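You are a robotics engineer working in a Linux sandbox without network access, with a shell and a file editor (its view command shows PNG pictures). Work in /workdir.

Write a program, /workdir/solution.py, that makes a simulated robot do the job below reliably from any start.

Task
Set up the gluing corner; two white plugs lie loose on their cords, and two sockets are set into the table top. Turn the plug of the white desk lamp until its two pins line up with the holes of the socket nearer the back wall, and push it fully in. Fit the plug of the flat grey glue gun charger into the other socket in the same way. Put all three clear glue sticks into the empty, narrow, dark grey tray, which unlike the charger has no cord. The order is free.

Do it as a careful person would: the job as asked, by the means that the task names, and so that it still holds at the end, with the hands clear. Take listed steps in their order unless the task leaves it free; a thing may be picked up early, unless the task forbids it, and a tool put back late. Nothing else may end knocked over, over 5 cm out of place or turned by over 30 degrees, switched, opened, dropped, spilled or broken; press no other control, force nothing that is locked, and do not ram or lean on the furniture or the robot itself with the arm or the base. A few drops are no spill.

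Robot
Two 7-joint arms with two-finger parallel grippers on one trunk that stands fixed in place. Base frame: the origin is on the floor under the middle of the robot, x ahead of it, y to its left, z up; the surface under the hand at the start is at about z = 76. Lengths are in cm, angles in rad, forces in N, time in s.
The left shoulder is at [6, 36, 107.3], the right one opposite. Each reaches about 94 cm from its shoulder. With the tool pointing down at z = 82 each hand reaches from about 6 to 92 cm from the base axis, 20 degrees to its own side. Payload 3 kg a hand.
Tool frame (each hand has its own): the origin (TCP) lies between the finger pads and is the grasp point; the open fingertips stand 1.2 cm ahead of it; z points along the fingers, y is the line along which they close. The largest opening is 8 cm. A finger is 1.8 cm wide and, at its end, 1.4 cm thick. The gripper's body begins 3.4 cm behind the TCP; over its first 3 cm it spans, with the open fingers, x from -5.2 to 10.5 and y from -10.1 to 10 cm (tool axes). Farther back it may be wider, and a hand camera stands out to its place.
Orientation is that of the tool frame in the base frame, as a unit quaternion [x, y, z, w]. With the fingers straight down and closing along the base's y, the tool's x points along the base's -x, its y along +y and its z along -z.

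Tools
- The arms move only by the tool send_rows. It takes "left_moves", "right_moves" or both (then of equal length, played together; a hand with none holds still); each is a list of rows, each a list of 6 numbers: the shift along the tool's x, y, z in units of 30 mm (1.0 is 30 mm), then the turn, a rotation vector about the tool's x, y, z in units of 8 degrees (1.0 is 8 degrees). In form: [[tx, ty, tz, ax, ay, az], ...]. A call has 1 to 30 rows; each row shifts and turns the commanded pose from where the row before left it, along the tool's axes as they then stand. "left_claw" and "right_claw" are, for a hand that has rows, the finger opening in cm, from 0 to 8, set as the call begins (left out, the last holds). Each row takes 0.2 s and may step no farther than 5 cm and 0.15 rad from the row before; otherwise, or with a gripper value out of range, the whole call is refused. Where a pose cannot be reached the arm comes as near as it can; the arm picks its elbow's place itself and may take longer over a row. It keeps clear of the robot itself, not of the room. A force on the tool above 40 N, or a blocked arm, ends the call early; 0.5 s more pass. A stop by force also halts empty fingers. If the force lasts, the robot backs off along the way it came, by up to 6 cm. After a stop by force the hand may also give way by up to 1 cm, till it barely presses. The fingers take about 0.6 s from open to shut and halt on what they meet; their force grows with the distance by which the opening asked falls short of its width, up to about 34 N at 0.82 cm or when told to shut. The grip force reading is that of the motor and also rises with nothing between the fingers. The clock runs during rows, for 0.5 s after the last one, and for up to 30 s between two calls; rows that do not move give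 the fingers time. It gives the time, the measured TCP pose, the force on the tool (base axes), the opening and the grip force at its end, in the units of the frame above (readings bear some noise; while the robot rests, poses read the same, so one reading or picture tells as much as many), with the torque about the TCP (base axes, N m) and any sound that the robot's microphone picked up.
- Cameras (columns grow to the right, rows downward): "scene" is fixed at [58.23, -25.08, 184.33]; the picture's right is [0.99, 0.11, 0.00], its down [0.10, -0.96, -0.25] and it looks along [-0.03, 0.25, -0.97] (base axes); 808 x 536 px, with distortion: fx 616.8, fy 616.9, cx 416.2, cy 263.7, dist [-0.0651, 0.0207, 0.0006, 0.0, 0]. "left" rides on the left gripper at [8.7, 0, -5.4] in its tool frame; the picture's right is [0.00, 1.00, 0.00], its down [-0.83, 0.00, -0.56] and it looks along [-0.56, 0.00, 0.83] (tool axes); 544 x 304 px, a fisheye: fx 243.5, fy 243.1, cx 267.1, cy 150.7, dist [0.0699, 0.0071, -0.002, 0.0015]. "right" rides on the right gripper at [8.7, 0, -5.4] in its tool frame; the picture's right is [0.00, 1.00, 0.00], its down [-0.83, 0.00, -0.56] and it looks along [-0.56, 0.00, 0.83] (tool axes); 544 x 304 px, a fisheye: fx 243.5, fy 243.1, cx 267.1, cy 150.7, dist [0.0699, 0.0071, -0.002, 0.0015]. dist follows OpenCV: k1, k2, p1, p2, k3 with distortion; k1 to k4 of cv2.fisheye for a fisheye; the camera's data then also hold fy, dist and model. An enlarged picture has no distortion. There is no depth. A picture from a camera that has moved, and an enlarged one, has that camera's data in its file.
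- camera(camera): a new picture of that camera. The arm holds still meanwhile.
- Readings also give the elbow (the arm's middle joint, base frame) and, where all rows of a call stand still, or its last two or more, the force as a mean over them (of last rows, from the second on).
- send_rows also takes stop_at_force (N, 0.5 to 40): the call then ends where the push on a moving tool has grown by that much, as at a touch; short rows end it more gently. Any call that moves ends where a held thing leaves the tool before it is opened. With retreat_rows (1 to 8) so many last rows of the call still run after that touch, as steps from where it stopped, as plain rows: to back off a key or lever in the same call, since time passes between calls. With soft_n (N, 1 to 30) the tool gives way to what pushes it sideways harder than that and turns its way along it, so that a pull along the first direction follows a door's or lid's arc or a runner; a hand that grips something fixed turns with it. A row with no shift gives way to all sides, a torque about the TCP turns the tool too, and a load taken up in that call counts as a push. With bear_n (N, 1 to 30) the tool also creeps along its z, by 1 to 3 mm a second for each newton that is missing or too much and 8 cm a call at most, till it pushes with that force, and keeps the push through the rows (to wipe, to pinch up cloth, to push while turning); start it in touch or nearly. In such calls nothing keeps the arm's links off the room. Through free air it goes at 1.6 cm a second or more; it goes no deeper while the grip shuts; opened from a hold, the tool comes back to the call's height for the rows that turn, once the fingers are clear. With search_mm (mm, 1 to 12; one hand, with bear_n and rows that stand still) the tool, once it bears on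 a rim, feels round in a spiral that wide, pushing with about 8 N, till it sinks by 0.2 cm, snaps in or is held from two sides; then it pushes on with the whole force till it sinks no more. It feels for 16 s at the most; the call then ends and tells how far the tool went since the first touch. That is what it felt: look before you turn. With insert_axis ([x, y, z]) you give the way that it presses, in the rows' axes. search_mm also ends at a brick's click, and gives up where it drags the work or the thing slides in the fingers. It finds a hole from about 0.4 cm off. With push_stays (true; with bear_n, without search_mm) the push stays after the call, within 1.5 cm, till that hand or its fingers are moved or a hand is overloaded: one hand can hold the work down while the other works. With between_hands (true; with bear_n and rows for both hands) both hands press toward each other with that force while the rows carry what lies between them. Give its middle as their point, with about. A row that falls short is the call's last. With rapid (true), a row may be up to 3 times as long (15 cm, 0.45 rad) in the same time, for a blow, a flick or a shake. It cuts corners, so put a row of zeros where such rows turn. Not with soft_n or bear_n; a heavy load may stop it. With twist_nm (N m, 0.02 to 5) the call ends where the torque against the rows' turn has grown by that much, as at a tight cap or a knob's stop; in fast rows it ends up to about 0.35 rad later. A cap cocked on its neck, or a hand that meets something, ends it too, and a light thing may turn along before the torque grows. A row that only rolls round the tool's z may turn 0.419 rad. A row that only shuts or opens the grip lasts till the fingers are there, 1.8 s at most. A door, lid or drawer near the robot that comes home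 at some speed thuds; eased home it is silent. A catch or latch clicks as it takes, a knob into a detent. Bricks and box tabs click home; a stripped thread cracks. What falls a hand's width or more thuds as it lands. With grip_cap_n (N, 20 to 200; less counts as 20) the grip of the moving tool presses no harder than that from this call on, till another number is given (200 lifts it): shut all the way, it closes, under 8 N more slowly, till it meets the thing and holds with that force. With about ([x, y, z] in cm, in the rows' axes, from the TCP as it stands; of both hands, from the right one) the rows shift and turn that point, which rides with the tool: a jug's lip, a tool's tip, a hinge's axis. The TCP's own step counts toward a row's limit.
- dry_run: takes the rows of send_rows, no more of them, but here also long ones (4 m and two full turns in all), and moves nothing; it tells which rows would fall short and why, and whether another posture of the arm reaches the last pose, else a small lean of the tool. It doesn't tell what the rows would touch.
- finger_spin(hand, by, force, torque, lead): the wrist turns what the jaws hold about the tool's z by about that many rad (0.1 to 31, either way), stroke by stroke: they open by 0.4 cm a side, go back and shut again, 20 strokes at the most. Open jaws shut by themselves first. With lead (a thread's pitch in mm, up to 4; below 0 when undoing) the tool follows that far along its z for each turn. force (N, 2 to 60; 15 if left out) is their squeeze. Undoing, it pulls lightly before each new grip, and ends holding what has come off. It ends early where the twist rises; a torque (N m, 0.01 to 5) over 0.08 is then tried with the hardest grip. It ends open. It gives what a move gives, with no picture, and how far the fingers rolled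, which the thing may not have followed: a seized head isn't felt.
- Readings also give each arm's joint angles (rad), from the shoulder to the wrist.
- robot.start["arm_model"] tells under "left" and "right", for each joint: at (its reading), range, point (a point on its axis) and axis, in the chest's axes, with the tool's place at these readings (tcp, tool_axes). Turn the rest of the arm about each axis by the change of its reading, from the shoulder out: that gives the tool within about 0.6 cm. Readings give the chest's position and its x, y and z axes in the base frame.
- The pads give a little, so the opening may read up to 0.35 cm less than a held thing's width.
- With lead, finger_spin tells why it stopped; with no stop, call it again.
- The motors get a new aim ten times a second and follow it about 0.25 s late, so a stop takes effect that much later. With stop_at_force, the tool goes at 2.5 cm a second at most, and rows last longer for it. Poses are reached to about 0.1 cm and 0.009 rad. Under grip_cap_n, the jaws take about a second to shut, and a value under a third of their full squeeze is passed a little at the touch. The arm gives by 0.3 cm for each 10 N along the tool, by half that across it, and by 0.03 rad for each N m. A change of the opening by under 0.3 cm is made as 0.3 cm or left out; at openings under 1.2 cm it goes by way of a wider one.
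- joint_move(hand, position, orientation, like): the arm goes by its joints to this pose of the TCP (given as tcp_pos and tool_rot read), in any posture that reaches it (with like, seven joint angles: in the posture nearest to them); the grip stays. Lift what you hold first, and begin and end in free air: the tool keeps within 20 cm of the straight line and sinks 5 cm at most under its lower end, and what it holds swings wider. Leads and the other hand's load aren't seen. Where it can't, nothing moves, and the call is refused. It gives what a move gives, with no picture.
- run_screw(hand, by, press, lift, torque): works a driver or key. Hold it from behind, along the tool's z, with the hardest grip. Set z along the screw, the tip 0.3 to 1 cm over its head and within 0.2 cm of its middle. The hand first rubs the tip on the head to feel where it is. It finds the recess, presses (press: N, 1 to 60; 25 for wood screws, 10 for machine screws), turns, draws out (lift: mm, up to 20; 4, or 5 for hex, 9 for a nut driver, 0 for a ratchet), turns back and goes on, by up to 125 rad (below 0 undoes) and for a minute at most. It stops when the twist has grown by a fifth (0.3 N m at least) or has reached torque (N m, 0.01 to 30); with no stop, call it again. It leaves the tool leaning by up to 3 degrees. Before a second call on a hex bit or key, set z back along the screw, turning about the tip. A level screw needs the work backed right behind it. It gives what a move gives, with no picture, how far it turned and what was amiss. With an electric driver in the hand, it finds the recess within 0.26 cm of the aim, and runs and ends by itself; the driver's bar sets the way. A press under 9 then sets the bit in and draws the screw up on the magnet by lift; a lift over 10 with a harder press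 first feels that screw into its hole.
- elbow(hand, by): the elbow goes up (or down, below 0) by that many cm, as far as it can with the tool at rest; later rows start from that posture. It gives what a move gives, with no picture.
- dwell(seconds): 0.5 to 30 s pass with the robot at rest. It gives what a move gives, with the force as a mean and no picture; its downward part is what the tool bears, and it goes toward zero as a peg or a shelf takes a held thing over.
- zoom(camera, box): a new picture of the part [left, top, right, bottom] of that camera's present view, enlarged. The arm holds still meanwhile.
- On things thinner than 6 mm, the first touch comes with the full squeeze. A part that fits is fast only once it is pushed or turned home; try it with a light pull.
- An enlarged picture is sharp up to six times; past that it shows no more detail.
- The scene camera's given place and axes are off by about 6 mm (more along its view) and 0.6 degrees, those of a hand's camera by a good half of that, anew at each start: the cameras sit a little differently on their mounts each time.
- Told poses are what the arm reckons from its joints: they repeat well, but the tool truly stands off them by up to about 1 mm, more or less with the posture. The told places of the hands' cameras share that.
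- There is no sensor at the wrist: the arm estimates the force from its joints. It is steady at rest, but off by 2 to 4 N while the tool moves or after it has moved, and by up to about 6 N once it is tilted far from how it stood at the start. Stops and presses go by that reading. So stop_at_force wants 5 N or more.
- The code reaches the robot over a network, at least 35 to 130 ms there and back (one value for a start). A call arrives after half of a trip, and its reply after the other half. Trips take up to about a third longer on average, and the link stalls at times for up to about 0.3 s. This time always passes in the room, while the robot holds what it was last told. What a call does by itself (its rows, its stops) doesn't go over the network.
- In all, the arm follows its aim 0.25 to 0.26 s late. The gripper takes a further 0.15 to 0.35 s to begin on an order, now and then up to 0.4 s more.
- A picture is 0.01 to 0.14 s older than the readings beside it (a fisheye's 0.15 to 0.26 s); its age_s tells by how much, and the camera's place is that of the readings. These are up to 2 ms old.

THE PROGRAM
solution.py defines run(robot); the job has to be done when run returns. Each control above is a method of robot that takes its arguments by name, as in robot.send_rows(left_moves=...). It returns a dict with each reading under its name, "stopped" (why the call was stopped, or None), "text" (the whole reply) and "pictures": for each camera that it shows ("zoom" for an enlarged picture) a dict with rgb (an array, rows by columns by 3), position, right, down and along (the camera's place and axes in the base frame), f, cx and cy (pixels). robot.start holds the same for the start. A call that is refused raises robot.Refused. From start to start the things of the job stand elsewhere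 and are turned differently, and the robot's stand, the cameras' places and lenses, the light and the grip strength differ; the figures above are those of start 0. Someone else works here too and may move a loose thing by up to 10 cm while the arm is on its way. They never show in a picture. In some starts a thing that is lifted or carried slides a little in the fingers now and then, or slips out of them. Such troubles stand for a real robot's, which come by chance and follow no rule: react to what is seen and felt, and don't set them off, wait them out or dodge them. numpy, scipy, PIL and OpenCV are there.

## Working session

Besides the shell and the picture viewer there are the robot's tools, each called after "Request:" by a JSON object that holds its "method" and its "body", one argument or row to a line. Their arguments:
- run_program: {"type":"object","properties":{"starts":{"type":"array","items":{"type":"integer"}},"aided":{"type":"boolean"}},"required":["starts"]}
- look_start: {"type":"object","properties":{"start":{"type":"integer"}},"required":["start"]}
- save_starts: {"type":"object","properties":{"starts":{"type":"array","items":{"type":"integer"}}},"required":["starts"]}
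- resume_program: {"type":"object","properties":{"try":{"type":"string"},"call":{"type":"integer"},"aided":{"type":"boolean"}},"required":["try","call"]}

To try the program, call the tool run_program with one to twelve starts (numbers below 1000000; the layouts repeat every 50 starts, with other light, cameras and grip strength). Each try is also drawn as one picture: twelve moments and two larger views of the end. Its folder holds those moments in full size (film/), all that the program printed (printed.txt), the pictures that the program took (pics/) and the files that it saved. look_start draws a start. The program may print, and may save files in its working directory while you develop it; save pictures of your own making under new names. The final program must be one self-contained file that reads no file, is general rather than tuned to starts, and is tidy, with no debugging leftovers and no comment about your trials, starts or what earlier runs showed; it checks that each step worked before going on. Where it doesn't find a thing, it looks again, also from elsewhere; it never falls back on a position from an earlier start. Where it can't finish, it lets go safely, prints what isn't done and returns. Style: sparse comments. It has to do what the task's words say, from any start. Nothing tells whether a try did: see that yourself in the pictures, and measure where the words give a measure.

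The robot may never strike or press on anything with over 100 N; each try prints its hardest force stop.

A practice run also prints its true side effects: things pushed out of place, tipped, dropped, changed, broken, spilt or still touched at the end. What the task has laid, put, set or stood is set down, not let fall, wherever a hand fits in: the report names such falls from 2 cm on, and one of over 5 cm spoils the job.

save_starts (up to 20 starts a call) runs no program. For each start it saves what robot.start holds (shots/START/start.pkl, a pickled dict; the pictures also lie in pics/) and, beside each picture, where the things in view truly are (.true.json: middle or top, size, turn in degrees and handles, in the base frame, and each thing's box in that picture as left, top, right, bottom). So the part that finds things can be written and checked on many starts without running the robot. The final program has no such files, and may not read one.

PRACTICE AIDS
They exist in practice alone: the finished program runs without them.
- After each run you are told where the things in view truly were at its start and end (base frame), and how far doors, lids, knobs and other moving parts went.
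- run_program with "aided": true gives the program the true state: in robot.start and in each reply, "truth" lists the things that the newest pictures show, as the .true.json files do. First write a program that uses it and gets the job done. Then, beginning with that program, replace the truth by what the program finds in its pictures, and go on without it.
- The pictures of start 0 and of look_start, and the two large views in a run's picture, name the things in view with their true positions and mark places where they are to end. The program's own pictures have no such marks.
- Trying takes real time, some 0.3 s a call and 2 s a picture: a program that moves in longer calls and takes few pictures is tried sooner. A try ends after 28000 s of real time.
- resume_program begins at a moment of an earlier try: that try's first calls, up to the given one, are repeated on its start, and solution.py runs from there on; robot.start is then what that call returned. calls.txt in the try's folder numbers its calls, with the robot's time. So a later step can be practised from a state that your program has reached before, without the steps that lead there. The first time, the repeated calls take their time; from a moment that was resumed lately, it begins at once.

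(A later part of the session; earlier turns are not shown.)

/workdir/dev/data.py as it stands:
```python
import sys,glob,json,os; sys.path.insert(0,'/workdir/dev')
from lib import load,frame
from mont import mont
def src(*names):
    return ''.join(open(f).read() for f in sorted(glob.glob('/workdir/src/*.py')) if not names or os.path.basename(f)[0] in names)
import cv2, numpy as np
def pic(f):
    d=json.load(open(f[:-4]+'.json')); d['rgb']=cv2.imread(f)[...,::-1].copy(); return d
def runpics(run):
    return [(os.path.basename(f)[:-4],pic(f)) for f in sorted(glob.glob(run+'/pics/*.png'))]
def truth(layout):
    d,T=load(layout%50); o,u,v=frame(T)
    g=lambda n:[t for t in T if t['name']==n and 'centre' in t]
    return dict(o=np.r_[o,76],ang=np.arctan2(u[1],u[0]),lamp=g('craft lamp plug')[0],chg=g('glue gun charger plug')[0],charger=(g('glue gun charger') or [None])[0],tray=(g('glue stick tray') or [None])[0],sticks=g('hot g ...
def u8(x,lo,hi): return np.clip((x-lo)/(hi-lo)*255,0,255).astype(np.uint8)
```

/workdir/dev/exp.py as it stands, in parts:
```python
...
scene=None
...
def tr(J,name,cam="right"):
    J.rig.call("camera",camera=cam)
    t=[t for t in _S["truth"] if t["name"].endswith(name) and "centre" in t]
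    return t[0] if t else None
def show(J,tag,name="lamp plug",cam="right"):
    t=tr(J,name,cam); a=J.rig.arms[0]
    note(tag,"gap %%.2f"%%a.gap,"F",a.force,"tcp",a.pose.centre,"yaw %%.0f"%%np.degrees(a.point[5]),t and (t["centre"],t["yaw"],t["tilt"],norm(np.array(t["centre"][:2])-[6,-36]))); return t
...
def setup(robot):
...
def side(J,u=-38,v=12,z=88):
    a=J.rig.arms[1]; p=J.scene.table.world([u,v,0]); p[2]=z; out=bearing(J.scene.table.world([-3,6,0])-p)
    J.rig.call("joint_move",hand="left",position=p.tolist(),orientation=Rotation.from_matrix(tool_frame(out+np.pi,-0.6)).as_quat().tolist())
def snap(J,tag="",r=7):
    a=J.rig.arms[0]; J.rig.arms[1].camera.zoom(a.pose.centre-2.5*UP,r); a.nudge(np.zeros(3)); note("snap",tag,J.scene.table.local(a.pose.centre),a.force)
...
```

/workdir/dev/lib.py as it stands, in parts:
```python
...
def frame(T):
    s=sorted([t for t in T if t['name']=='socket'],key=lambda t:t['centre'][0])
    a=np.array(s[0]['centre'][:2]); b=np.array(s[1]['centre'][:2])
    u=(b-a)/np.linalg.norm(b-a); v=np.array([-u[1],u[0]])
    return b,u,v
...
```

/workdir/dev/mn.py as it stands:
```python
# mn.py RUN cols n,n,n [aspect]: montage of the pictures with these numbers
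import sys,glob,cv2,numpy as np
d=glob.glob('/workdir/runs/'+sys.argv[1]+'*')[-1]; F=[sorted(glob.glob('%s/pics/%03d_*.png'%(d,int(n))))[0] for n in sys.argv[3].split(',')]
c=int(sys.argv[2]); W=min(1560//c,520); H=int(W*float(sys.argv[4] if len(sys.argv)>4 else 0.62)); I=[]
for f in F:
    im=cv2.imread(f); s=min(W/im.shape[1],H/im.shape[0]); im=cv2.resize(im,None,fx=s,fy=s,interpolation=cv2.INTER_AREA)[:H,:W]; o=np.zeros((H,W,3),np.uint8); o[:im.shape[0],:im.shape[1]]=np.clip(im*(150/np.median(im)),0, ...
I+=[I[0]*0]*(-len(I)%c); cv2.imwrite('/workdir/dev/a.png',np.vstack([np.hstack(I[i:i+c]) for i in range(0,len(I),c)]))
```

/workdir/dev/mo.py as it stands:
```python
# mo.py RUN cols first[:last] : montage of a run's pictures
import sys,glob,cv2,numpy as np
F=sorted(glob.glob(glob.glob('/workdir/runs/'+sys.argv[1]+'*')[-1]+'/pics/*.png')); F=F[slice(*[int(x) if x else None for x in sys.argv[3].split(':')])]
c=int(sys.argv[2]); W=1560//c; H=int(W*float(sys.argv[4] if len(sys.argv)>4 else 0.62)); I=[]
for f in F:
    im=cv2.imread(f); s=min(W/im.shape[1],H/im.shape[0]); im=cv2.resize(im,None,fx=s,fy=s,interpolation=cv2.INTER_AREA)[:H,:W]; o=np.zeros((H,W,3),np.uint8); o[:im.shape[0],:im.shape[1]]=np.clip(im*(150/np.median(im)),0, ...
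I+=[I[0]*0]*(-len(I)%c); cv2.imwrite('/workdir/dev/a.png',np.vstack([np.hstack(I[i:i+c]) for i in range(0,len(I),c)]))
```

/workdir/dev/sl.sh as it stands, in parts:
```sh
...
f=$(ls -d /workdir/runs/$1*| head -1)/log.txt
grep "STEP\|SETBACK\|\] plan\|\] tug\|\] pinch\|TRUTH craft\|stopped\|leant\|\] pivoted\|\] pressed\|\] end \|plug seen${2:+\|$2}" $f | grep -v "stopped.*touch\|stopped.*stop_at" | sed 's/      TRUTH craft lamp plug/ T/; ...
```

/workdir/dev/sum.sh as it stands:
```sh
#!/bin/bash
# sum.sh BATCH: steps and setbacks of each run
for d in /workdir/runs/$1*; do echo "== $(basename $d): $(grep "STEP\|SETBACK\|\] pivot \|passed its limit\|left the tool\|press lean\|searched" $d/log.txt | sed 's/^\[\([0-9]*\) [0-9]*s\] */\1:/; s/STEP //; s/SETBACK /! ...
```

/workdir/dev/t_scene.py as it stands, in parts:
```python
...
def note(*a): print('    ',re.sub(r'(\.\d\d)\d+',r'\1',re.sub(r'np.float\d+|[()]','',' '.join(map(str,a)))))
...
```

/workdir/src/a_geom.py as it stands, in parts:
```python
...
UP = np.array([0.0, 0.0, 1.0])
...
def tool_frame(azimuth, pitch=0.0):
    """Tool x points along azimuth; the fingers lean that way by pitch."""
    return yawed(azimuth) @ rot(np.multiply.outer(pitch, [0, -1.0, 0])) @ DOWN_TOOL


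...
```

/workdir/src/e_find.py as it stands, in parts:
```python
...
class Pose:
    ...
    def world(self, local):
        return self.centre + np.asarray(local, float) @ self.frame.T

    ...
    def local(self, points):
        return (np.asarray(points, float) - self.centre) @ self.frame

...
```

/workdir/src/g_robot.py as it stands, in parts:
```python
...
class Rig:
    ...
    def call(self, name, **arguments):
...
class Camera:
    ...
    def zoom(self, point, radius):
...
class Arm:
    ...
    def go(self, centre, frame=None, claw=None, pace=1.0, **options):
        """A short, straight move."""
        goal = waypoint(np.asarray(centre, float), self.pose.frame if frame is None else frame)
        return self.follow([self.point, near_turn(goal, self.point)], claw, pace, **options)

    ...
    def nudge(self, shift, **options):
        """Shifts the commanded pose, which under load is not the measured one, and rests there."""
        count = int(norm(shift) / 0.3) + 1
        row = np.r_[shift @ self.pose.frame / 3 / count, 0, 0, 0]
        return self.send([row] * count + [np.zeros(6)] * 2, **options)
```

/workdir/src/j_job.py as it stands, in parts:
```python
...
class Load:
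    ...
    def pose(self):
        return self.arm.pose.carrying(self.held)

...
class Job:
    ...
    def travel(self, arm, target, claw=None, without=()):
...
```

Request:
{"method": "run_program", "body": {
  "starts": [620,605],
  "aided": true
}}

```text
start 620: the program ran to its end; ended at 472 s after 258 calls; force stops 0; side effects: none; picture: runs/066_start620/film.png
truly, at the start (base frame, cm): glue gun charger plug middle [74.7, -17.0, 78.1], turned 30.0 degrees; socket middle [75.3, -24.3, 75.8], turned -89.0 degrees; craft lamp plug middle [86.9, -20.6, 78.1], turned -155.0 degrees; socket middle [94.7, -23.8, 75.8], turned -89.0 degrees; hot glue stick middle [35.9, 9.2, 76.3], turned -68.0 degrees; glue stick tray top [43.8, -4.8, 76.2], turned -13.0 degrees; hot glue stick middle [40.5, -28.1, 76.3], turned 18.0 degrees; hot glue stick middle [43.8, 8.1, 76.3], turned 93.0 degrees; glue stick tray middle [43.8, -4.8, 76.9], turned -13.0 degrees; silicone glue mat middle [58.0, 17.9, 76.1], turned -86.0 degrees; glue gun charger cord middle [82.1, -20.2, 77.7]; polishing cloth middle [73.7, -60.5, 88.3], its own corners [[60.6, -47.7, 88.3], [60.8, -72.6, 88.3], [86.0, -72.7, 88.3], [85.9, -47.8, 88.4]], 100% lying open; cordless glue gun middle [36.8, 38.7, 82.4], turned -89.0 degrees; lamp arm middle [85.0, 22.6, 117.2], turned to -60.0 degrees (shut -60.0, open 60.0)
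truly, at the end (base frame, cm): glue gun charger plug middle [75.3, -24.3, 77.2], turned 91.0 degrees; socket middle [75.3, -24.3, 75.8], turned -89.0 degrees; craft lamp plug middle [94.8, -23.8, 77.3], turned -89.0 degrees; socket middle [94.7, -23.8, 75.8], turned -89.0 degrees; hot glue stick middle [35.9, 9.2, 76.3], turned -68.0 degrees; glue stick tray top [43.8, -4.8, 76.2], turned -13.0 degrees; hot glue stick middle [40.5, -28.1, 76.3], turned 18.0 degrees; hot glue stick middle [43.8, 8.1, 76.3], turned 93.0 degrees; cordless glue gun middle [36.8, 38.7, 82.4], turned -89.0 degrees; jewelled butterfly candle holder middle [58.4, 52.7, 77.8], turned 155.0 degrees; four-stone rhinestone strip middle [53.4, 60.3, 76.1], turned 107.0 degrees; large rhinestone sheet middle [56.8, 62.3, 76.0], turned -71.0 degrees; tweezers middle [52.8, 70.2, 76.5], turned 8.0 degrees; tweezers leg middle [52.1, 70.6, 76.4], turned to -0.0 degrees (shut 0.0, open 4.0); polishing cloth middle [73.7, -60.5, 88.3], its own corners [[60.6, -47.7, 88.3], [60.8, -72.6, 88.3], [86.0, -72.7, 88.3], [85.9, -47.8, 88.4]], 100% lying open; wax gem picker middle [54.0, 73.8, 76.3], turned -3.0 degrees
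truly, parts that move: lamp arm turns from -60 (shut) to 60 (open) degrees: -60 at the start, -60 to -60 on the way, -60 at the end; lamp key slides from 0 (shut) to 2 (open) mm: -0 at the start, -0 to -0 on the way, -0 at the end; tweezers leg turns from 0 (shut) to 4 (open) degrees: -0 at the start, -0 to -0 on the way, -0 at the end
Setback (lamp): the plug does not go fully in
Setback (lamp): the thing slipped out
Setback (lamp): the plug is not squarely in the fingers

start 605: the program ran to its end; ended at 627 s after 326 calls; force stops 0; side effects: none; picture: runs/066_start605/film.png
truly, at the start (base frame, cm): glue gun charger plug middle [67.6, 2.5, 78.1], turned 169.0 degrees; socket middle [74.8, -16.9, 75.8], turned -87.0 degrees; craft lamp plug middle [85.9, -12.4, 78.0], turned -101.0 degrees; socket middle [94.2, -15.9, 75.8], turned -87.0 degrees; hot glue stick middle [42.0, 3.2, 76.3], turned 132.0 degrees; glue stick tray top [29.6, 19.0, 76.2], turned 108.0 degrees; hot glue stick middle [27.6, -10.4, 76.3], turned -132.0 degrees; hot glue stick middle [41.2, 20.8, 76.3], turned -51.0 degrees; lamp arm middle [83.0, 30.3, 117.2], turned to -60.0 degrees (shut -60.0, open 60.0); silicone glue mat middle [56.1, 24.7, 76.1], turned -84.0 degrees; glue gun charger cord middle [73.3, 3.8, 77.1]; plain butterfly candle holder middle [85.3, 28.7, 81.4], turned -95.0 degrees; lamp key middle [85.1, 8.7, 78.0], slid to -0.0 (shut 0.0, open 0.2); craft lamp middle [89.9, 8.9, 95.9], turned -87.0 degrees; polishing cloth middle [74.4, -53.2, 88.3], its own corners [[60.9, -40.8, 88.3], [61.9, -65.7, 88.3], [87.1, -65.0, 88.3], [86.1, -40.1, 88.4]], 100% lying open; spray paint button middle [94.0, -38.9, 104.4], slid to -0.0 (shut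 0.0, open 0.2)
truly, at the end (base frame, cm): glue gun charger plug middle [74.8, -16.9, 77.2], turned -87.0 degrees; socket middle [74.8, -16.9, 75.8], turned -87.0 degrees; craft lamp plug middle [98.8, -14.0, 78.8], turned -57.0 degrees; socket middle [94.2, -15.9, 75.8], turned -87.0 degrees; hot glue stick middle [42.0, 3.2, 76.3], turned 132.0 degrees; glue stick tray top [29.6, 19.0, 76.2], turned 108.0 degrees; hot glue stick middle [27.6, -10.4, 76.3], turned -132.0 degrees; hot glue stick middle [41.2, 20.8, 76.3], turned -51.0 degrees; cordless glue gun middle [34.3, 44.8, 82.4], turned -87.0 degrees; jewelled butterfly candle holder middle [55.5, 59.4, 77.8], turned 157.0 degrees; polishing cloth middle [74.4, -53.2, 88.3], its own corners [[60.9, -40.8, 88.3], [61.9, -65.7, 88.3], [87.1, -65.0, 88.3], [86.1, -40.1, 88.4]], 100% lying open; silicone glue mat middle [56.1, 24.7, 76.1], turned -84.0 degrees; glue stick tray middle [29.6, 19.0, 76.9], turned 108.0 degrees
truly, parts that move: lamp arm turns from -60 (shut) to 60 (open) degrees: -60 at the start, -60 to -60 on the way, -60 at the end; lamp key slides from 0 (shut) to 2 (open) mm: -0 at the start, -0 to -0 on the way, -0 at the end; spray paint button slides from 0 (shut) to 2 (open) mm: -0 at the start, -0 to -0 on the way, -0 at the end; tweezers leg turns from 0 (shut) to 4 (open) degrees: -0 at the start, -0 to -0 on the way, -0 at the end; glue gun switch slides from 0 (shut) to 7 (open) mm: 0 at the start, 0 to 0 on the way, 0 at the end; spray bottle trigger turns from 0 (shut) to 20 (open) degrees: -0 at the start, -0 to -0 on the way, -0 at the end
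Setback (lamp): the thing cannot be carried there in this grasp
Setback (lamp): the plug stands on its cord
Setback (lamp): the cord cannot be reached
Setback (lamp): the cord cannot be reached
Setback (lamp): the cord cannot be reached
Setback (lamp): the cord cannot be reached
Not done: the lamp's plug is not in its socket
```

```bash
cd /workdir; dev/sum.sh 066 | cut -c1-400; grep skim runs/066*/log.txt
```

```text
== 066_start605: 17:charger 55:lamp 63:pivot 127:!the thing cannot be carried there in this grasp 140:lamp 159:lamp 187:press 216:!the plug stands on its cord 223:lamp 251:press 282:!the cord cannot be reached 295:lamp 297:!the cord cannot be reached 305:lamp 307:!the cord cannot be reached 315:lamp 317:!the cord cannot be reached 
Not done: the lamp's plug is not in its socket
== 066_start620: 19:charger 56:lamp 104:press 144:press 161:!the plug does not go fully in 172:lamp 181:SLIP 182:!the thing slipped out 195:lamp 206:!the plug is not squarely in the fingers 216:lamp 
runs/066_start605/log.txt:[74 134s] skim [0.65 0.53 0.40]
runs/066_start605/log.txt:[93 159s] skim [1.04 0.95 0.86]
runs/066_start605/log.txt:[113 193s] skim [1.39 1.20 1.15]
runs/066_start605/log.txt:[171 317s] skim [0.36 0.17 0.14]
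runs/066_start605/log.txt:[235 433s] skim [0.91 0.21 0.17]
runs/066_start620/log.txt:[68 115s] skim [0.27 0.22 0.17]
runs/066_start620/log.txt:[83 143s] skim [1.08 0.82 0.62]
runs/066_start620/log.txt:[228 419s] skim [0.24 0.20 0.15]
```

```bash
cd /workdir; f() { awk -v a=$2 -v b=$3 '{n=substr($1,2)+0} n>=a&&n<=b' runs/$1/log.txt | grep -v "gap\|TRUTH socket\|elbow\|carry cost" | sed 's/ [0-9]*s\]/]/; s/      TRUTH craft lamp plug/ T/' | cut -c1-130; }; f 066_start605 68 96; echo; f 066_start620 66 118 | grep -v "\] push"
```

```text
[70] held [-0.02 0.03 1.69] was [0.07 0.03 1.65] [-0.62 -2.66 0.02] 0.37
[70]  T err [0.06 0.05 -0.18] z 81.20 yaw err -0.27 tilt 17.06 true 21
[70] seat tilt 5.16 via [nan nan] [0.00 0.00 0.00]
[72]    text: right hand out of reach, approached as far as the arm can: row 1
[73] socket seen [-0.21 0.12 0.00] -0.03 0.73
[74] held [-0.12 0.02 1.72] was [-0.02 0.03 1.69] [0.06 -2.77 -0.51] 0.39
[74]  T err [-0.02 0.02 -0.05] z 82.10 yaw err -0.31 tilt 7.62 true 9
[74] skim [0.65 0.53 0.40]
[77] held [-0.12 0.01 1.67] was [-0.12 0.02 1.72] [0.72 -3.94 1.14] 0.45
[77]  T err [-0.19 0.12 -0.08] z 79.50 yaw err -0.03 tilt 10.60 true 8
[81]    stopped: stopped in row 5 (right hand): the force on the tool changed by as much as was asked; the commanded pose now l
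[81] touch 0.45 [2.26 2.14 -0.97]
[82] push 80.70 [-5.44 0.96 4.32] False
[83] push 80.70 [-6.59 -0.21 9.56] False
[84] push 80.60 [-4.67 0.41 12.38] False
[85] push 80.55 [-5.71 -0.45 16.94] False
[86] eased 80.63 [9.01 3.37 -2.08]
[87] held [-0.07 0.04 1.61] was [-0.12 0.01 1.67] [-0.24 0.26 -0.23] 0.41
[87]  T err [-0.17 0.13 -0.01] z 78.60 yaw err -0.56 tilt 7.68 true 5
[87] end 0.46 [9.01 3.37 -2.08] False
[89] held [-0.17 0.01 1.74] was [-0.07 0.04 1.61] [0.37 2.55 0.24] 0.50
[89]  T err [-0.12 0.11 -0.10] z 81.30 yaw err -0.52 tilt 5.68 true 6
[89] seat tilt 5.16 via [nan nan] [0.00 0.00 0.00]
[91]    text: right hand out of reach, approached as far as the arm can: row 1
[92] socket seen [-0.18 0.08 0.00] -0.33 0.75
[93] held [-0.09 0.02 1.71] was [-0.17 0.01 1.74] [-0.56 -1.07 -0.69] 0.43
[93]  T err [-0.05 0.02 -0.01] z 82.20 yaw err -0.68 tilt 6.10 true 5
[93] skim [1.04 0.95 0.86]
[96] held [-0.13 0.05 1.75] was [-0.09 0.02 1.71] [0.19 -0.92 0.27] 0.43
[96]  T err [-0.11 0.07 -0.11] z 79.50 yaw err 0.13 tilt 6.61 true 5

[66]    text: right hand out of reach, approached as far as the arm can: row 1
[67] socket seen [-0.11 -0.13 0.00] -0.24 0.86
[68] held [-0.45 -0.02 1.05] was [-0.10 0.05 0.90] [-0.52 -2.63 -1.74] 0.42
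[68]  T err [-0.25 0.01 -0.38] z 82.30 yaw err 1.09 tilt 2.94 true 2
[68] skim [0.27 0.22 0.17]
[71] held [-0.11 0.03 0.86] was [-0.45 -0.02 1.05] [0.90 2.62 1.76] 0.40
[71]  T err [-0.02 -0.04 -0.01] z 79.80 yaw err -0.28 tilt 1.49 true 3
[74]    stopped: stopped in row 7 (right hand): the force on the tool changed by as much as was asked; the commanded pose now l
[74] touch 0.24 [1.01 1.85 0.02]
[75]    stopped: stopped in row 2 (right hand): it sank and bears again, or is held from two sides; the commanded pose is now t
[75]    text: the right tool went since the first touch: [0.14, 0.06, -0.05]
[75] search 0.29 [0.76 1.17 3.22]
[76] eased 80.45 [1.54 1.58 -0.50]
[77] held [-0.15 0.04 0.88] was [-0.11 0.03 0.86] [-0.12 -8.57 -1.89] 0.53
[77]  T err [-0.08 -0.07 -0.06] z 78.80 yaw err -0.05 tilt 8.26 true 7
[77] end 0.32 [1.54 1.58 -0.50] False
[79] held [-0.15 -0.00 0.80] was [-0.15 0.04 0.88] [0.48 -3.89 0.55] 0.50
[79]  T err [-0.18 -0.02 -0.20] z 81.70 yaw err -0.13 tilt 12.04 true 7
[79] seat tilt 5.16 via [nan nan] [0.00 0.00 0.00]
[81]    text: right hand out of reach, approached as far as the arm can: row 1
[82] socket seen [-0.09 -0.20 0.00] -0.31 0.84
[83] held [-0.27 0.06 0.90] was [-0.15 -0.00 0.80] [-0.23 0.15 -0.12] 0.51
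[83]  T err [-0.13 -0.04 -0.15] z 82.20 yaw err -0.58 tilt 5.08 true 1
[83] skim [1.08 0.82 0.62]
[86] held [-0.20 0.06 0.86] was [-0.27 0.06 0.90] [0.31 0.03 0.55] 0.49
[86]  T err [-0.14 -0.03 -0.13] z 79.60 yaw err -0.62 tilt 5.06 true 1
[90]    stopped: stopped in row 6 (right hand): the force on the tool changed by as much as was asked; the commanded pose now l
[90] touch 0.03 [-0.11 1.04 -0.01]
[91]    stopped: stopped in row 2 (right hand): it sank and bears again, or is held from two sides; the commanded pose is now t
[91]    text: the right tool went since the first touch: [0.09, 0.13, -0.42]
[91] search 0.54 [2.04 1.37 6.39]
[100] eased 80.03 [17.50 3.69 0.38]
[101] held [-0.15 0.07 0.79] was [-0.20 0.06 0.86] [-0.81 -0.16 -1.45] 0.50
[101]  T err [-0.06 -0.10 0.04] z 78.40 yaw err -0.20 tilt 5.43 true 2
[101] end 0.62 [17.50 3.69 0.38] False
[101] let go 3.60
[104] press lean -48.00
[104] travel right [94.34 -23.99 84.70] 0.10
[108]    stopped: stopped in row 7 (right hand): the force on the tool changed by as much as was asked; the commanded pose now l
[108] press touch [0.12 -0.00 1.54] [-1.25 -0.52 1.97]
[118] eased 82.06 [0.64 -0.41 1.55]
[118] pressed [0.23 0.20 1.36] False
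```

```bash
cd /workdir; sed -n 118,123p runs/066_start620/calls.txt | tr '\n' ';'; cat > dev/e12.py <<'EOF'
def run(robot):
    J=setup(robot); a=J.rig.arms[0]; T=J.scene.table; p=T.world([-2.5,0,0.5])
    a.camera.zoom(p,5)
    for (u,v,z),az,pitch in (((-12,3,6),-20,0.7),((-11,8,6),-50,0.7),((-9,9,8),-65,0.6)):
        try: J.travel(a,Pose(T.world([u,v,z]),tool_frame(T.yaw+np.radians(az)+np.pi,-pitch)),8.0); a.camera.zoom(p,4)
        except Setback as e: print(e)
EOF
python3 dev/exp.py dev/e12.py 066_start620 2
```

```text
118 205.8 s send_rows;119 206.7 s send_rows;120 207.9 s send_rows;121 208.0 s zoom;122 215.0 s send_rows;123 216.0 s send_rows;
```

Request:
{"method": "resume_program", "body": {
  "try": "066_start620",
  "call": 121,
  "aided": true
}}

```text
start 620: the program ran to its end; ended at 220 s after 10 calls; force stops 0; side effects: none; picture: runs/067_start620/film.png
truly, at the start (base frame, cm): glue gun charger plug middle [74.7, -17.0, 78.1], turned 30.0 degrees; socket middle [75.3, -24.3, 75.8], turned -89.0 degrees; craft lamp plug middle [86.9, -20.6, 78.1], turned -155.0 degrees; socket middle [94.7, -23.8, 75.8], turned -89.0 degrees; hot glue stick middle [35.9, 9.2, 76.3], turned -68.0 degrees; glue stick tray top [43.8, -4.8, 76.2], turned -13.0 degrees; hot glue stick middle [40.5, -28.1, 76.3], turned 18.0 degrees; hot glue stick middle [43.8, 8.1, 76.3], turned 93.0 degrees; glue stick tray middle [43.8, -4.8, 76.9], turned -13.0 degrees; silicone glue mat middle [58.0, 17.9, 76.1], turned -86.0 degrees; glue gun charger cord middle [82.1, -20.2, 77.7]; polishing cloth middle [73.7, -60.5, 88.3], its own corners [[60.6, -47.7, 88.3], [60.8, -72.6, 88.3], [86.0, -72.7, 88.3], [85.9, -47.8, 88.4]], 100% lying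 open; cordless glue gun middle [36.8, 38.7, 82.4], turned -89.0 degrees; lamp arm middle [85.0, 22.6, 117.2], turned to -60.0 degrees (shut -60.0, open 60.0)
truly, at the end (base frame, cm): glue gun charger plug middle [75.3, -24.3, 77.2], turned 91.0 degrees; socket middle [75.3, -24.3, 75.8], turned -89.0 degrees; craft lamp plug middle [94.9, -23.8, 78.4], turned -89.0 degrees; socket middle [94.7, -23.8, 75.8], turned -89.0 degrees; hot glue stick middle [35.9, 9.2, 76.3], turned -68.0 degrees; glue stick tray top [43.8, -4.8, 76.2], turned -13.0 degrees; hot glue stick middle [40.5, -28.1, 76.3], turned 18.0 degrees; hot glue stick middle [43.8, 8.1, 76.3], turned 93.0 degrees; glue gun charger cord middle [83.7, -20.1, 77.3]; craft lamp cord middle [90.6, -17.6, 77.0]; glue gun charger middle [94.1, -10.0, 77.5], turned -154.0 degrees; lamp key middle [86.3, 1.0, 78.0], slid to -0.0 (shut 0.0, open 0.2); glue gun switch middle [36.7, 42.5, 89.1], slid to 0.0 (shut 0.0, open 0.7); craft lamp middle [91.1, 1.0, 95.9], turned -89.0 degrees; cordless glue gun middle [36.8, 38.7, 82.4], turned -89.0 degrees; jewelled butterfly candle holder middle [58.4, 52.7, 77.8], turned 155.0 degrees
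truly, parts that move: lamp arm turns from -60 (shut) to 60 (open) degrees: -60 at the start, -60 to -60 on the way, -60 at the end; lamp key slides from 0 (shut) to 2 (open) mm: -0 at the start, -0 to -0 on the way, -0 at the end; tweezers leg turns from 0 (shut) to 4 (open) degrees: -0 at the start, -0 to -0 on the way, -0 at the end; glue gun switch slides from 0 (shut) to 7 (open) mm: 0 at the start, 0 to 0 on the way, 0 at the end
there is no clear way for the arm
```

```bash
cd /workdir; python3 dev/mo.py 067 4 -4: 1
```

```text
(no output)
```

View /workdir/dev/a.png

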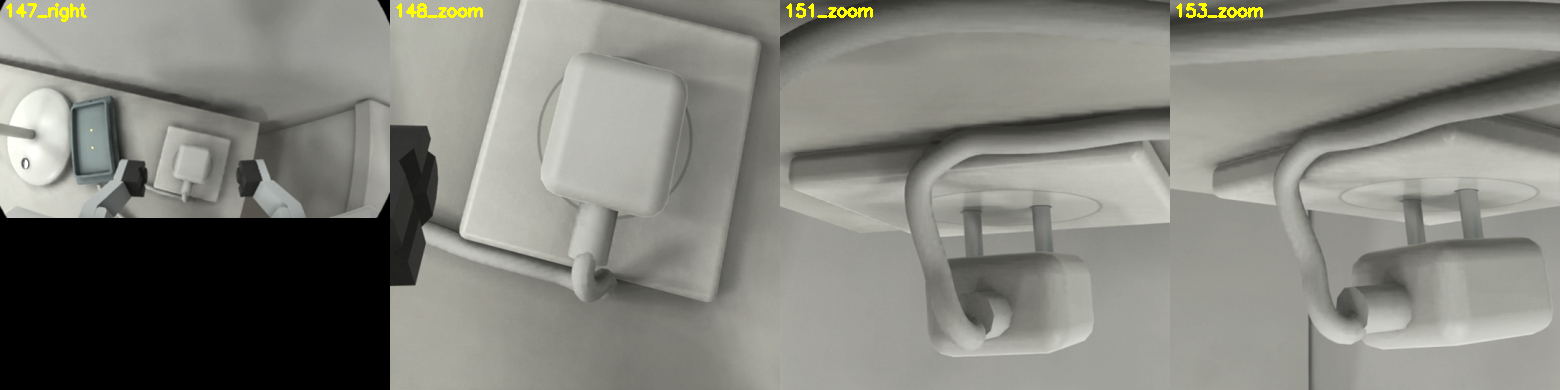

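```bash
cd /workdir; cat > dev/e11.py <<'EOF'
def run(robot):
    J=setup(robot); a=J.rig.arms[0]; T=J.scene.table; p0=a.pose; side(J,-34,14,85); a.nudge(np.zeros(3)); rest=a.force
    def at(*pts):
        for p in pts: a.go(p0.centre+T.frame@p,p0.frame,pace=0.25)
    for v in (None,1.5,2.5,3.5):
        at((-1,1,5))
        if v: at((-8,v,1.5),(-8,v,-0.9),(-5.5,v,-0.9),(-5,v,-0.1),(0,v,-0.1))
        at((0,0,-0.1)); snap(J,r=6); a.camera.zoom(a.pose.centre+T.frame@[0,2,-2],7)
        for k in range(6):
            a.nudge(-0.3*UP); f=a.force-rest
            if f[2]>9: break
        show(J,"v%s k%d"%(v,k)); snap(J,r=6); at((0,0,0.3))
EOF
python3 dev/exp.py dev/e11.py 066_start620 1
```

```text
(no output)
```

Request:
{"method": "resume_program", "body": {
  "try": "066_start620",
  "call": 72,
  "aided": true
}}

```text
start 620: the program ran to its end; ended at 210 s after 77 calls; force stops 0; side effects: task lamp plug is still touched; picture: runs/068_start620/film.png
truly, at the start (base frame, cm): glue gun charger plug middle [74.7, -17.0, 78.1], turned 30.0 degrees; socket middle [75.3, -24.3, 75.8], turned -89.0 degrees; craft lamp plug middle [86.9, -20.6, 78.1], turned -155.0 degrees; socket middle [94.7, -23.8, 75.8], turned -89.0 degrees; hot glue stick middle [35.9, 9.2, 76.3], turned -68.0 degrees; glue stick tray top [43.8, -4.8, 76.2], turned -13.0 degrees; hot glue stick middle [40.5, -28.1, 76.3], turned 18.0 degrees; hot glue stick middle [43.8, 8.1, 76.3], turned 93.0 degrees; glue stick tray middle [43.8, -4.8, 76.9], turned -13.0 degrees; silicone glue mat middle [58.0, 17.9, 76.1], turned -86.0 degrees; glue gun charger cord middle [82.1, -20.2, 77.7]; polishing cloth middle [73.7, -60.5, 88.3], its own corners [[60.6, -47.7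, 88.3], [60.8, -72.6, 88.3], [86.0, -72.7, 88.3], [85.9, -47.8, 88.4]], 100% lying open; cordless glue gun middle [36.8, 38.7, 82.4], turned -89.0 degrees; lamp arm middle [85.0, 22.6, 117.2], turned to -60.0 degrees (shut -60.0, open 60.0)
truly, at the end (base frame, cm): glue gun charger plug middle [75.3, -24.3, 77.2], turned 91.0 degrees; socket middle [75.3, -24.3, 75.8], turned -89.0 degrees; craft lamp plug middle [94.4, -23.8, 79.0], turned -87.0 degrees; socket middle [94.7, -23.8, 75.8], turned -89.0 degrees; hot glue stick middle [35.9, 9.2, 76.3], turned -68.0 degrees; glue stick tray top [43.8, -4.8, 76.2], turned -13.0 degrees; hot glue stick middle [40.5, -28.1, 76.3], turned 18.0 degrees; hot glue stick middle [43.8, 8.1, 76.3], turned 93.0 degrees; craft lamp cord middle [90.6, -17.5, 77.2]; glue gun charger cord middle [83.2, -19.9, 77.3]; glue gun charger middle [93.6, -10.7, 77.5], turned -162.0 degrees; glue stick tray middle [43.8, -4.8, 76.9], turned -13.0 degrees; craft lamp middle [91.1, 1.0, 95.9], turned -89.0 degrees; lamp key middle [86.3, 1.0, 78.0], slid to -0.0 (shut 0.0, open 0.2); silicone glue mat middle [58.0, 17.9, 76.1], turned -86.0 degrees; plain butterfly candle holder middle [87.2, 21.0, 81.4], turned -97.0 degrees
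truly, parts that move: lamp arm turns from -60 (shut) to 60 (open) degrees: -60 at the start, -60 to -60 on the way, -60 at the end; lamp key slides from 0 (shut) to 2 (open) mm: -0 at the start, -0 to -0 on the way, -0 at the end; tweezers leg turns from 0 (shut) to 4 (open) degrees: -0 at the start, -0 to -0 on the way, -0 at the end; glue gun switch slides from 0 (shut) to 7 (open) mm: 0 at the start, 0 to 0 on the way, 0 at the end
```

```bash
cd /workdir; grep "] v" runs/068*/log.txt; python3 dev/mn.py 068 6 $(ls runs/068*/pics/*zoom.png | tail -12 | xargs -n1 basename | cut -c1-3 | paste -sd,) 1
```

```text
[13 142s] vNone k4 gap 3.61 F [-4.71 -1.99 12.25] tcp [94.27 -23.90 80.57] yaw 3 ((94.70 -23.90 79.00) -88.00 9 89.52)
[32 164s] v1.5 k4 gap 3.60 F [-4.86 0.80 12.48] tcp [94.32 -23.79 80.58] yaw 3 ((94.70 -23.80 79.00) -88.00 9 89.54)
[51 185s] v2.5 k4 gap 3.60 F [-7.37 -2.17 13.73] tcp [94.25 -23.80 80.59] yaw 2 ((94.60 -23.80 79.00) -88.00 10 89.44)
[70 207s] v3.5 k4 gap 3.60 F [-4.26 -0.68 11.51] tcp [94.42 -23.76 80.58] yaw 2 ((94.80 -23.80 79.00) -88.00 10 89.63)
```

View /workdir/dev/a.png

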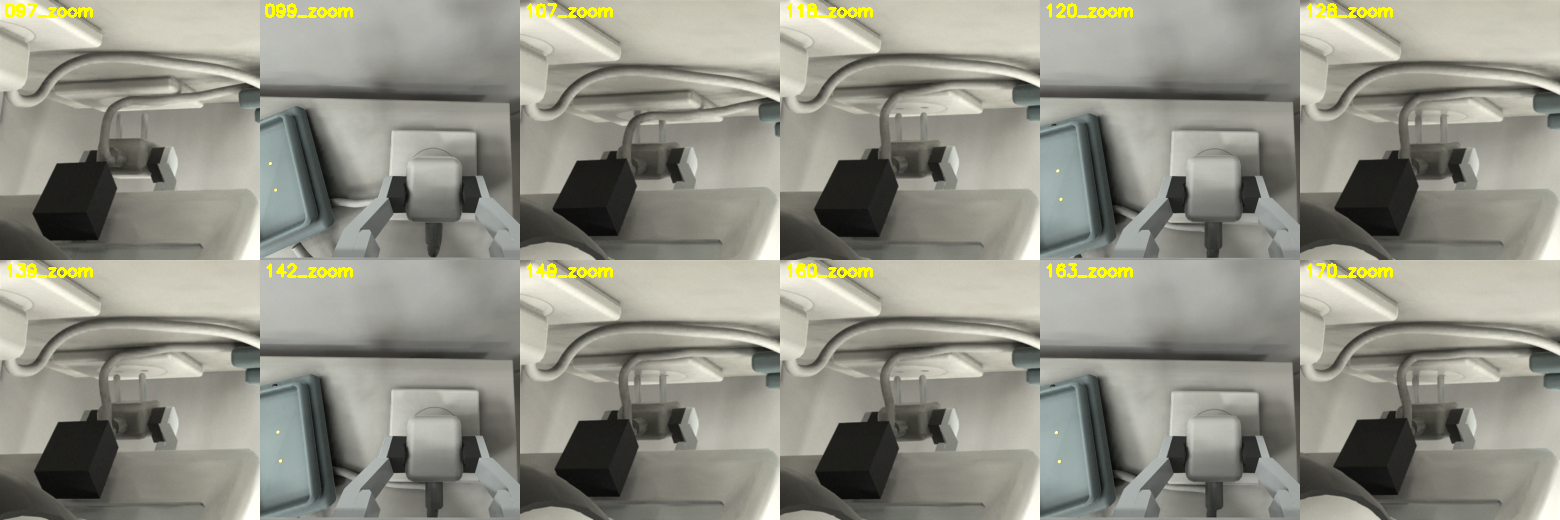

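```bash
cd /workdir; cat > dev/lg.sh <<'EOF'
#!/bin/bash
# lg.sh RUN a b
awk -v a=$2 -v b=$3 '{n=substr($1,2)+0} n>=a&&n<=b' $(ls -d /workdir/runs/$1*|head -1)/log.txt | grep -v "gap\|TRUTH socket\|elbow\|carry cost\|as was asked\|travel" | sed 's/ [0-9]*s\]/]/; s/      TRUTH craft lamp plug/ T/; s/      TRUTH glue gun charger plug/ Tc/' | cut -c1-120
EOF
chmod +x dev/lg.sh; dev/lg.sh 066_start620 231 250; dev/lg.sh 066_start605 174 204 | grep -v "\] push";  dev/lg.sh 066_start605 238 268 | grep -v "\] push"; cat > dev/e11.py <<'EOF'
def run(robot):
    J=setup(robot); a=J.rig.arms[0]; T=J.scene.table; p0=a.pose; side(J,-34,14,85)
    a.go(p0.centre+T.frame@[0,0,1]); a.go(p0.centre+T.frame@[-1.9,0,1],pace=0.3); a.nudge(np.zeros(3)); rest=a.force; snap(J,r=6)
    a.nudge(-2*UP,stop_at_force=8)
    for k in range(7):
        if (a.force-rest)[2]<26: a.nudge(-0.25*UP)
        else: J.rig.call("dwell",seconds=2)
        t=tr(J,"lamp plug"); note("vk",a.force-rest,T.local(a.pose.centre),t["centre"],t["tilt"])
    snap(J,r=6)
EOF
python3 dev/exp.py dev/e11.py 066_start620 1
```

```text
[231] held [-0.03 0.07 1.05] was [-0.35 0.05 1.27] [2.46 5.18 2.84] 0.40
[231]  T err [-0.07 0.07 -0.01] z 79.80 yaw err 0.64 tilt 5.79 true 2
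[234] touch 0.58 [-0.14 0.93 9.26]
[235] push 80.15 [-5.67 1.21 13.65] False
[236] push 79.84 [-0.42 -0.38 13.20] False
[237] push 79.55 [-2.45 -0.85 14.51] False
[238] push 79.52 [-9.27 -1.91 19.44] False
[239] push 79.43 [-1.14 -1.00 23.40] False
[240] push 79.43 [-7.13 -1.96 28.67] False
[241] push 79.17 [-3.32 -1.82 27.21] False
[242]    text: heard: snap
[242] push 79.02 [2.25 -1.15 29.10] True
[243] eased 79.01 [21.81 1.43 5.67]
[244] held [-0.01 0.07 1.03] was [-0.03 0.07 1.05] [-0.96 -3.81 -1.22] 0.47
[244]  T err [-0.07 -0.05 0.05] z 77.20 yaw err 0.91 tilt 0.77 true 1
[244] end 1.80 [21.81 1.43 5.67] True
[244] let go 3.61
[174] held [0.57 0.01 1.07] was [0.50 0.04 1.11] [-0.30 0.86 -0.25] 0.42
[174]  T err [-0.21 0.15 -0.01] z 79.40 yaw err 0.23 tilt 5.15 true 2
[177] touch -0.02 [0.52 -1.30 1.41]
[178]    stopped: stopped in row 2 (right hand): it sank and bears again, or is held from two sides; the commanded pose 
[178]    text: the right tool went since the first touch: [-0.13, 0.04, -0.39]
[178] search 0.41 [-1.71 0.85 7.35]
[183] eased 79.24 [4.97 0.61 4.17]
[184] held [0.56 0.03 1.05] was [0.57 0.01 1.07] [0.41 -1.02 -0.03] 0.40
[184]  T err [-0.15 0.12 -0.02] z 78.00 yaw err 0.26 tilt 5.91 true 3
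[184] end 1.07 [4.97 0.61 4.17] False
[184] let go 3.60
[187] press lean -48.00
[192] press touch [-0.51 -0.12 1.06] [1.99 -1.03 2.05]
[202]    text: right hand out of reach, approached as far as the arm can: row 1 (row 1: the arm is stretched; short by 0
[204] eased 81.45 [0.11 -0.16 -0.53]
[204] pressed [0.17 -0.24 0.75] False
[238] held [0.72 0.03 1.77] was [0.75 0.03 1.72] [0.97 -1.84 0.11] 0.49
[238]  T err [-0.09 0.04 -0.10] z 79.50 yaw err 0.18 tilt 6.41 true 3
[241] touch 0.13 [0.83 0.55 0.84]
[242]    stopped: stopped in row 2 (right hand): it sank and bears again, or is held from two sides; the commanded pose 
[242]    text: the right tool went since the first touch: [-0.17, 0.05, -0.4]
[242]    text: the right forearm leant on something, up to 10 N
[242] search 0.59 [-1.18 0.80 6.67]
[243]    text: the right forearm leant on something, up to 8 N
[244]    text: the right forearm leant on something, up to 10 N
[245]    text: the right forearm leant on something, up to 13 N
[246]    text: the right forearm leant on something, up to 16 N
[247]    text: the right forearm leant on something, up to 15 N
[247] eased 79.96 [7.49 1.15 2.00]
[248] held [0.69 0.03 1.63] was [0.72 0.03 1.77] [-0.52 -0.95 -0.15] 0.41
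[248]  T err [-0.32 0.07 0.01] z 78.50 yaw err 0.33 tilt 5.33 true 1
[248] end 0.55 [7.49 1.15 2.00] False
[248] let go 3.56
[249]    text: the right forearm leant on something, up to 9 N
[250]    text: the right forearm leant on something, up to 5 N
[251] press lean -48.00
[255] press touch [-0.41 -0.03 1.50] [0.87 1.65 -3.03]
```

Request:
{"method": "resume_program", "body": {
  "try": "066_start620",
  "call": 118,
  "aided": true
}}

```text
start 620: the program ran to its end; ended at 227 s after 27 calls; force stops 0; side effects: task lamp plug is still touched; picture: runs/069_start620/film.png
truly, at the start (base frame, cm): glue gun charger plug middle [74.7, -17.0, 78.1], turned 30.0 degrees; socket middle [75.3, -24.3, 75.8], turned -89.0 degrees; craft lamp plug middle [86.9, -20.6, 78.1], turned -155.0 degrees; socket middle [94.7, -23.8, 75.8], turned -89.0 degrees; hot glue stick middle [35.9, 9.2, 76.3], turned -68.0 degrees; glue stick tray top [43.8, -4.8, 76.2], turned -13.0 degrees; hot glue stick middle [40.5, -28.1, 76.3], turned 18.0 degrees; hot glue stick middle [43.8, 8.1, 76.3], turned 93.0 degrees; glue stick tray middle [43.8, -4.8, 76.9], turned -13.0 degrees; silicone glue mat middle [58.0, 17.9, 76.1], turned -86.0 degrees; glue gun charger cord middle [82.1, -20.2, 77.7]; polishing cloth middle [73.7, -60.5, 88.3], its own corners [[60.6, -47.7, 88.3], [60.8, -72.6, 88.3], [86.0, -72.7, 88.3], [85.9, -47.8, 88.4]], 100% lying open; cordless glue gun middle [36.8, 38.7, 82.4], turned -89.0 degrees; lamp arm middle [85.0, 22.6, 117.2], turned to -60.0 degrees (shut -60.0, open 60.0)
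truly, at the end (base frame, cm): glue gun charger plug middle [75.3, -24.3, 77.2], turned 91.0 degrees; socket middle [75.3, -24.3, 75.8], turned -89.0 degrees; craft lamp plug middle [94.9, -23.8, 78.4], turned -89.0 degrees; socket middle [94.7, -23.8, 75.8], turned -89.0 degrees; hot glue stick middle [35.9, 9.2, 76.3], turned -68.0 degrees; glue stick tray top [43.8, -4.8, 76.2], turned -13.0 degrees; hot glue stick middle [40.5, -28.1, 76.3], turned 18.0 degrees; hot glue stick middle [43.8, 8.1, 76.3], turned 93.0 degrees; craft lamp cord middle [90.6, -17.6, 77.0]; glue gun charger cord middle [83.7, -20.1, 77.3]; glue gun charger middle [94.1, -10.0, 77.5], turned -154.0 degrees; glue stick tray middle [43.8, -4.8, 76.9], turned -13.0 degrees; craft lamp middle [91.1, 1.0, 95.9], turned -89.0 degrees; lamp key middle [86.3, 1.0, 78.0], slid to -0.0 (shut 0.0, open 0.2); silicone glue mat middle [58.0, 17.9, 76.1], turned -86.0 degrees; plain butterfly candle holder middle [87.2, 21.0, 81.4], turned -97.0 degrees
truly, parts that move: lamp arm turns from -60 (shut) to 60 (open) degrees: -60 at the start, -60 to -60 on the way, -60 at the end; glue gun switch slides from 0 (shut) to 7 (open) mm: 0 at the start, 0 to 0 on the way, 0 at the end; lamp key slides from 0 (shut) to 2 (open) mm: -0 at the start, -0 to -0 on the way, -0 at the end
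```

```bash
cd /workdir; grep "] v" runs/069*/log.txt; python3 dev/mn.py 069 4 $(ls runs/069*/pics/*zoom.png | tail -2 | xargs -n1 basename | cut -c1-3 | paste -sd,) 1
```

```text
[9 218s] vk [-3.53 0.42 6.92] [-2.05 -0.12 5.35] (94.90 -23.80 78.40) 6
[11 219s] vk [-4.94 0.48 9.78] [-2.05 -0.12 5.35] (94.90 -23.80 78.40) 6
[13 220s] vk [-7.07 0.53 13.82] [-2.06 -0.12 5.34] (94.90 -23.80 78.40) 6
[15 222s] vk [-8.49 0.55 16.66] [-2.06 -0.12 5.34] (94.90 -23.80 78.40) 6
[17 223s] vk [-10.69 0.54 20.74] [-2.06 -0.13 5.33] (94.90 -23.80 78.40) 6
[19 224s] vk [-12.21 0.50 23.54] [-2.07 -0.14 5.32] (94.90 -23.80 78.40) 6
[21 226s] vk [-13.32 -0.50 27.15] [-2.07 -0.15 5.31] (94.90 -23.80 78.40) 6
```

View /workdir/dev/a.png

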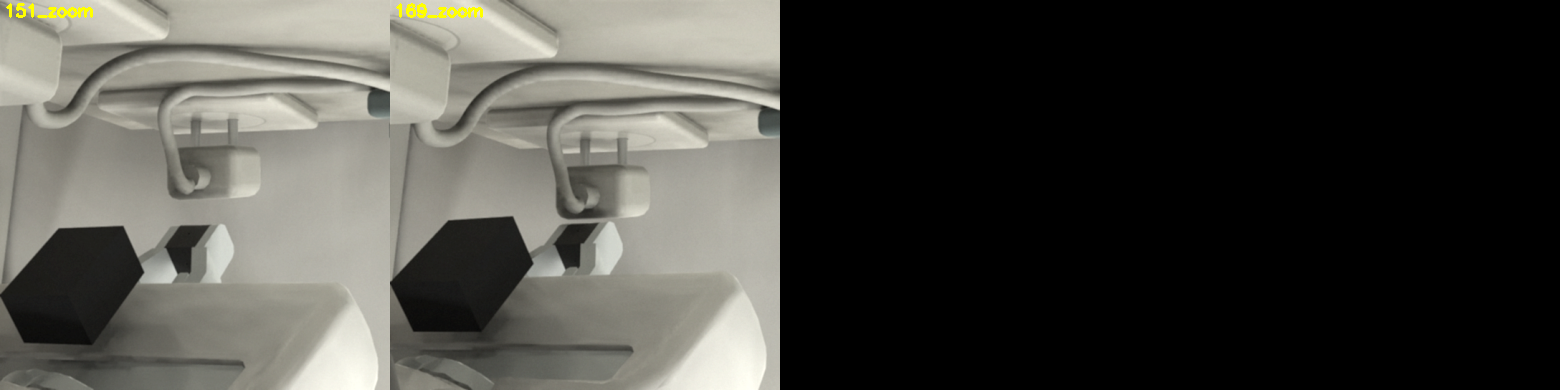

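```bash
cd /workdir; cat > dev/e11.py <<'EOF'
def run(robot):
    J=setup(robot); a=J.rig.arms[0]; T=J.scene.table; p0=a.pose; side(J,-30,18,85)
    fr=tool_frame(T.yaw,0.6)
    def at(p,tag=None):
        a.go(T.world(p),fr,pace=0.25)
        if tag: t=tr(J,"lamp plug"); note("v"+tag,a.force,T.local(a.pose.centre),t and (t["centre"],t["tilt"])); J.rig.arms[1].camera.zoom(T.world([-2,0,1]),6)
    at((-1,0,7)); at((-6.2,-3.2,6)); at((-6.2,-3.2,1.2),"0"); at((-6.2,-1,1.2),"1"); at((-6.2,0,1.2),"2"); at((-6.2,0.8,1.2),"3"); at((-6.2,-2.5,1.2),"back"); at((-7,-2.5,6),"up")
EOF
python3 dev/exp.py dev/e11.py 066_start620 1
```

```text
(no output)
```

Request:
{"method": "resume_program", "body": {
  "try": "066_start620",
  "call": 118,
  "aided": true
}}

```text
start 620: the program ran to its end; ended at 225 s after 25 calls; force stops 0; side effects: none; picture: runs/070_start620/film.png
truly, at the start (base frame, cm): glue gun charger plug middle [74.7, -17.0, 78.1], turned 30.0 degrees; socket middle [75.3, -24.3, 75.8], turned -89.0 degrees; craft lamp plug middle [86.9, -20.6, 78.1], turned -155.0 degrees; socket middle [94.7, -23.8, 75.8], turned -89.0 degrees; hot glue stick middle [35.9, 9.2, 76.3], turned -68.0 degrees; glue stick tray top [43.8, -4.8, 76.2], turned -13.0 degrees; hot glue stick middle [40.5, -28.1, 76.3], turned 18.0 degrees; hot glue stick middle [43.8, 8.1, 76.3], turned 93.0 degrees; glue stick tray middle [43.8, -4.8, 76.9], turned -13.0 degrees; silicone glue mat middle [58.0, 17.9, 76.1], turned -86.0 degrees; glue gun charger cord middle [82.1, -20.2, 77.7]; polishing cloth middle [73.7, -60.5, 88.3], its own corners [[60.6, -47.7, 88.3], [60.8, -72.6, 88.3], [86.0, -72.7, 88.3], [85.9, -47.8, 88.4]], 100% lying open; cordless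 glue gun middle [36.8, 38.7, 82.4], turned -89.0 degrees; lamp arm middle [85.0, 22.6, 117.2], turned to -60.0 degrees (shut -60.0, open 60.0)
truly, at the end (base frame, cm): glue gun charger plug middle [75.3, -24.3, 77.2], turned 91.0 degrees; socket middle [75.3, -24.3, 75.8], turned -89.0 degrees; craft lamp plug middle [94.9, -23.8, 78.4], turned -89.0 degrees; socket middle [94.7, -23.8, 75.8], turned -89.0 degrees; hot glue stick middle [35.9, 9.2, 76.3], turned -68.0 degrees; glue stick tray top [43.8, -4.8, 76.2], turned -13.0 degrees; hot glue stick middle [40.5, -28.1, 76.3], turned 18.0 degrees; hot glue stick middle [43.8, 8.1, 76.3], turned 93.0 degrees; glue gun charger cord middle [83.7, -19.9, 77.3]; craft lamp cord middle [90.6, -17.6, 77.0]; glue gun charger middle [94.2, -10.2, 77.5], turned -157.0 degrees; glue stick tray middle [43.8, -4.8, 76.9], turned -13.0 degrees; lamp key middle [86.3, 1.0, 78.0], slid to -0.0 (shut 0.0, open 0.2); silicone glue mat middle [58.0, 17.9, 76.1], turned -86.0 degrees; craft lamp middle [91.1, 1.0, 95.9], turned -89.0 degrees; plain butterfly candle holder middle [87.2, 21.0, 81.4], turned -97.0 degrees
truly, parts that move: lamp arm turns from -60 (shut) to 60 (open) degrees: -60 at the start, -60 to -60 on the way, -60 at the end; glue gun switch slides from 0 (shut) to 7 (open) mm: 0 at the start, 0 to 0 on the way, 0 at the end; lamp key slides from 0 (shut) to 2 (open) mm: -0 at the start, -0 to -0 on the way, -0 at the end
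```

```bash
cd /workdir; grep "] v" runs/070*/log.txt; python3 dev/mn.py 070 6 $(ls runs/070*/pics/*zoom.png | tail -6 | xargs -n1 basename | cut -c1-3 | paste -sd,) 1
```

```text
[5 218s] v0 [-1.50 -0.10 -1.30] [-6.18 -3.23 1.32] ((94.90 -23.80 78.40) 6)
[8 219s] v1 [-0.20 -4.70 -1.90] [-6.24 -1.23 1.13] ((94.90 -23.80 78.40) 6)
[11 220s] v2 [0.90 -0.40 -1.60] [-6.18 0.13 1.17] ((94.90 -23.80 78.40) 6)
[14 221s] v3 [-1.20 -1.10 -1.50] [-6.20 0.85 1.23] ((94.90 -23.80 78.40) 6)
[17 223s] vback [-2.40 -1.50 -3.10] [-6.25 -2.46 1.28] ((94.90 -23.80 78.40) 6)
[20 225s] vup [-1.90 -1.10 -2.10] [-7.00 -2.55 5.90] ((94.90 -23.80 78.40) 6)
```

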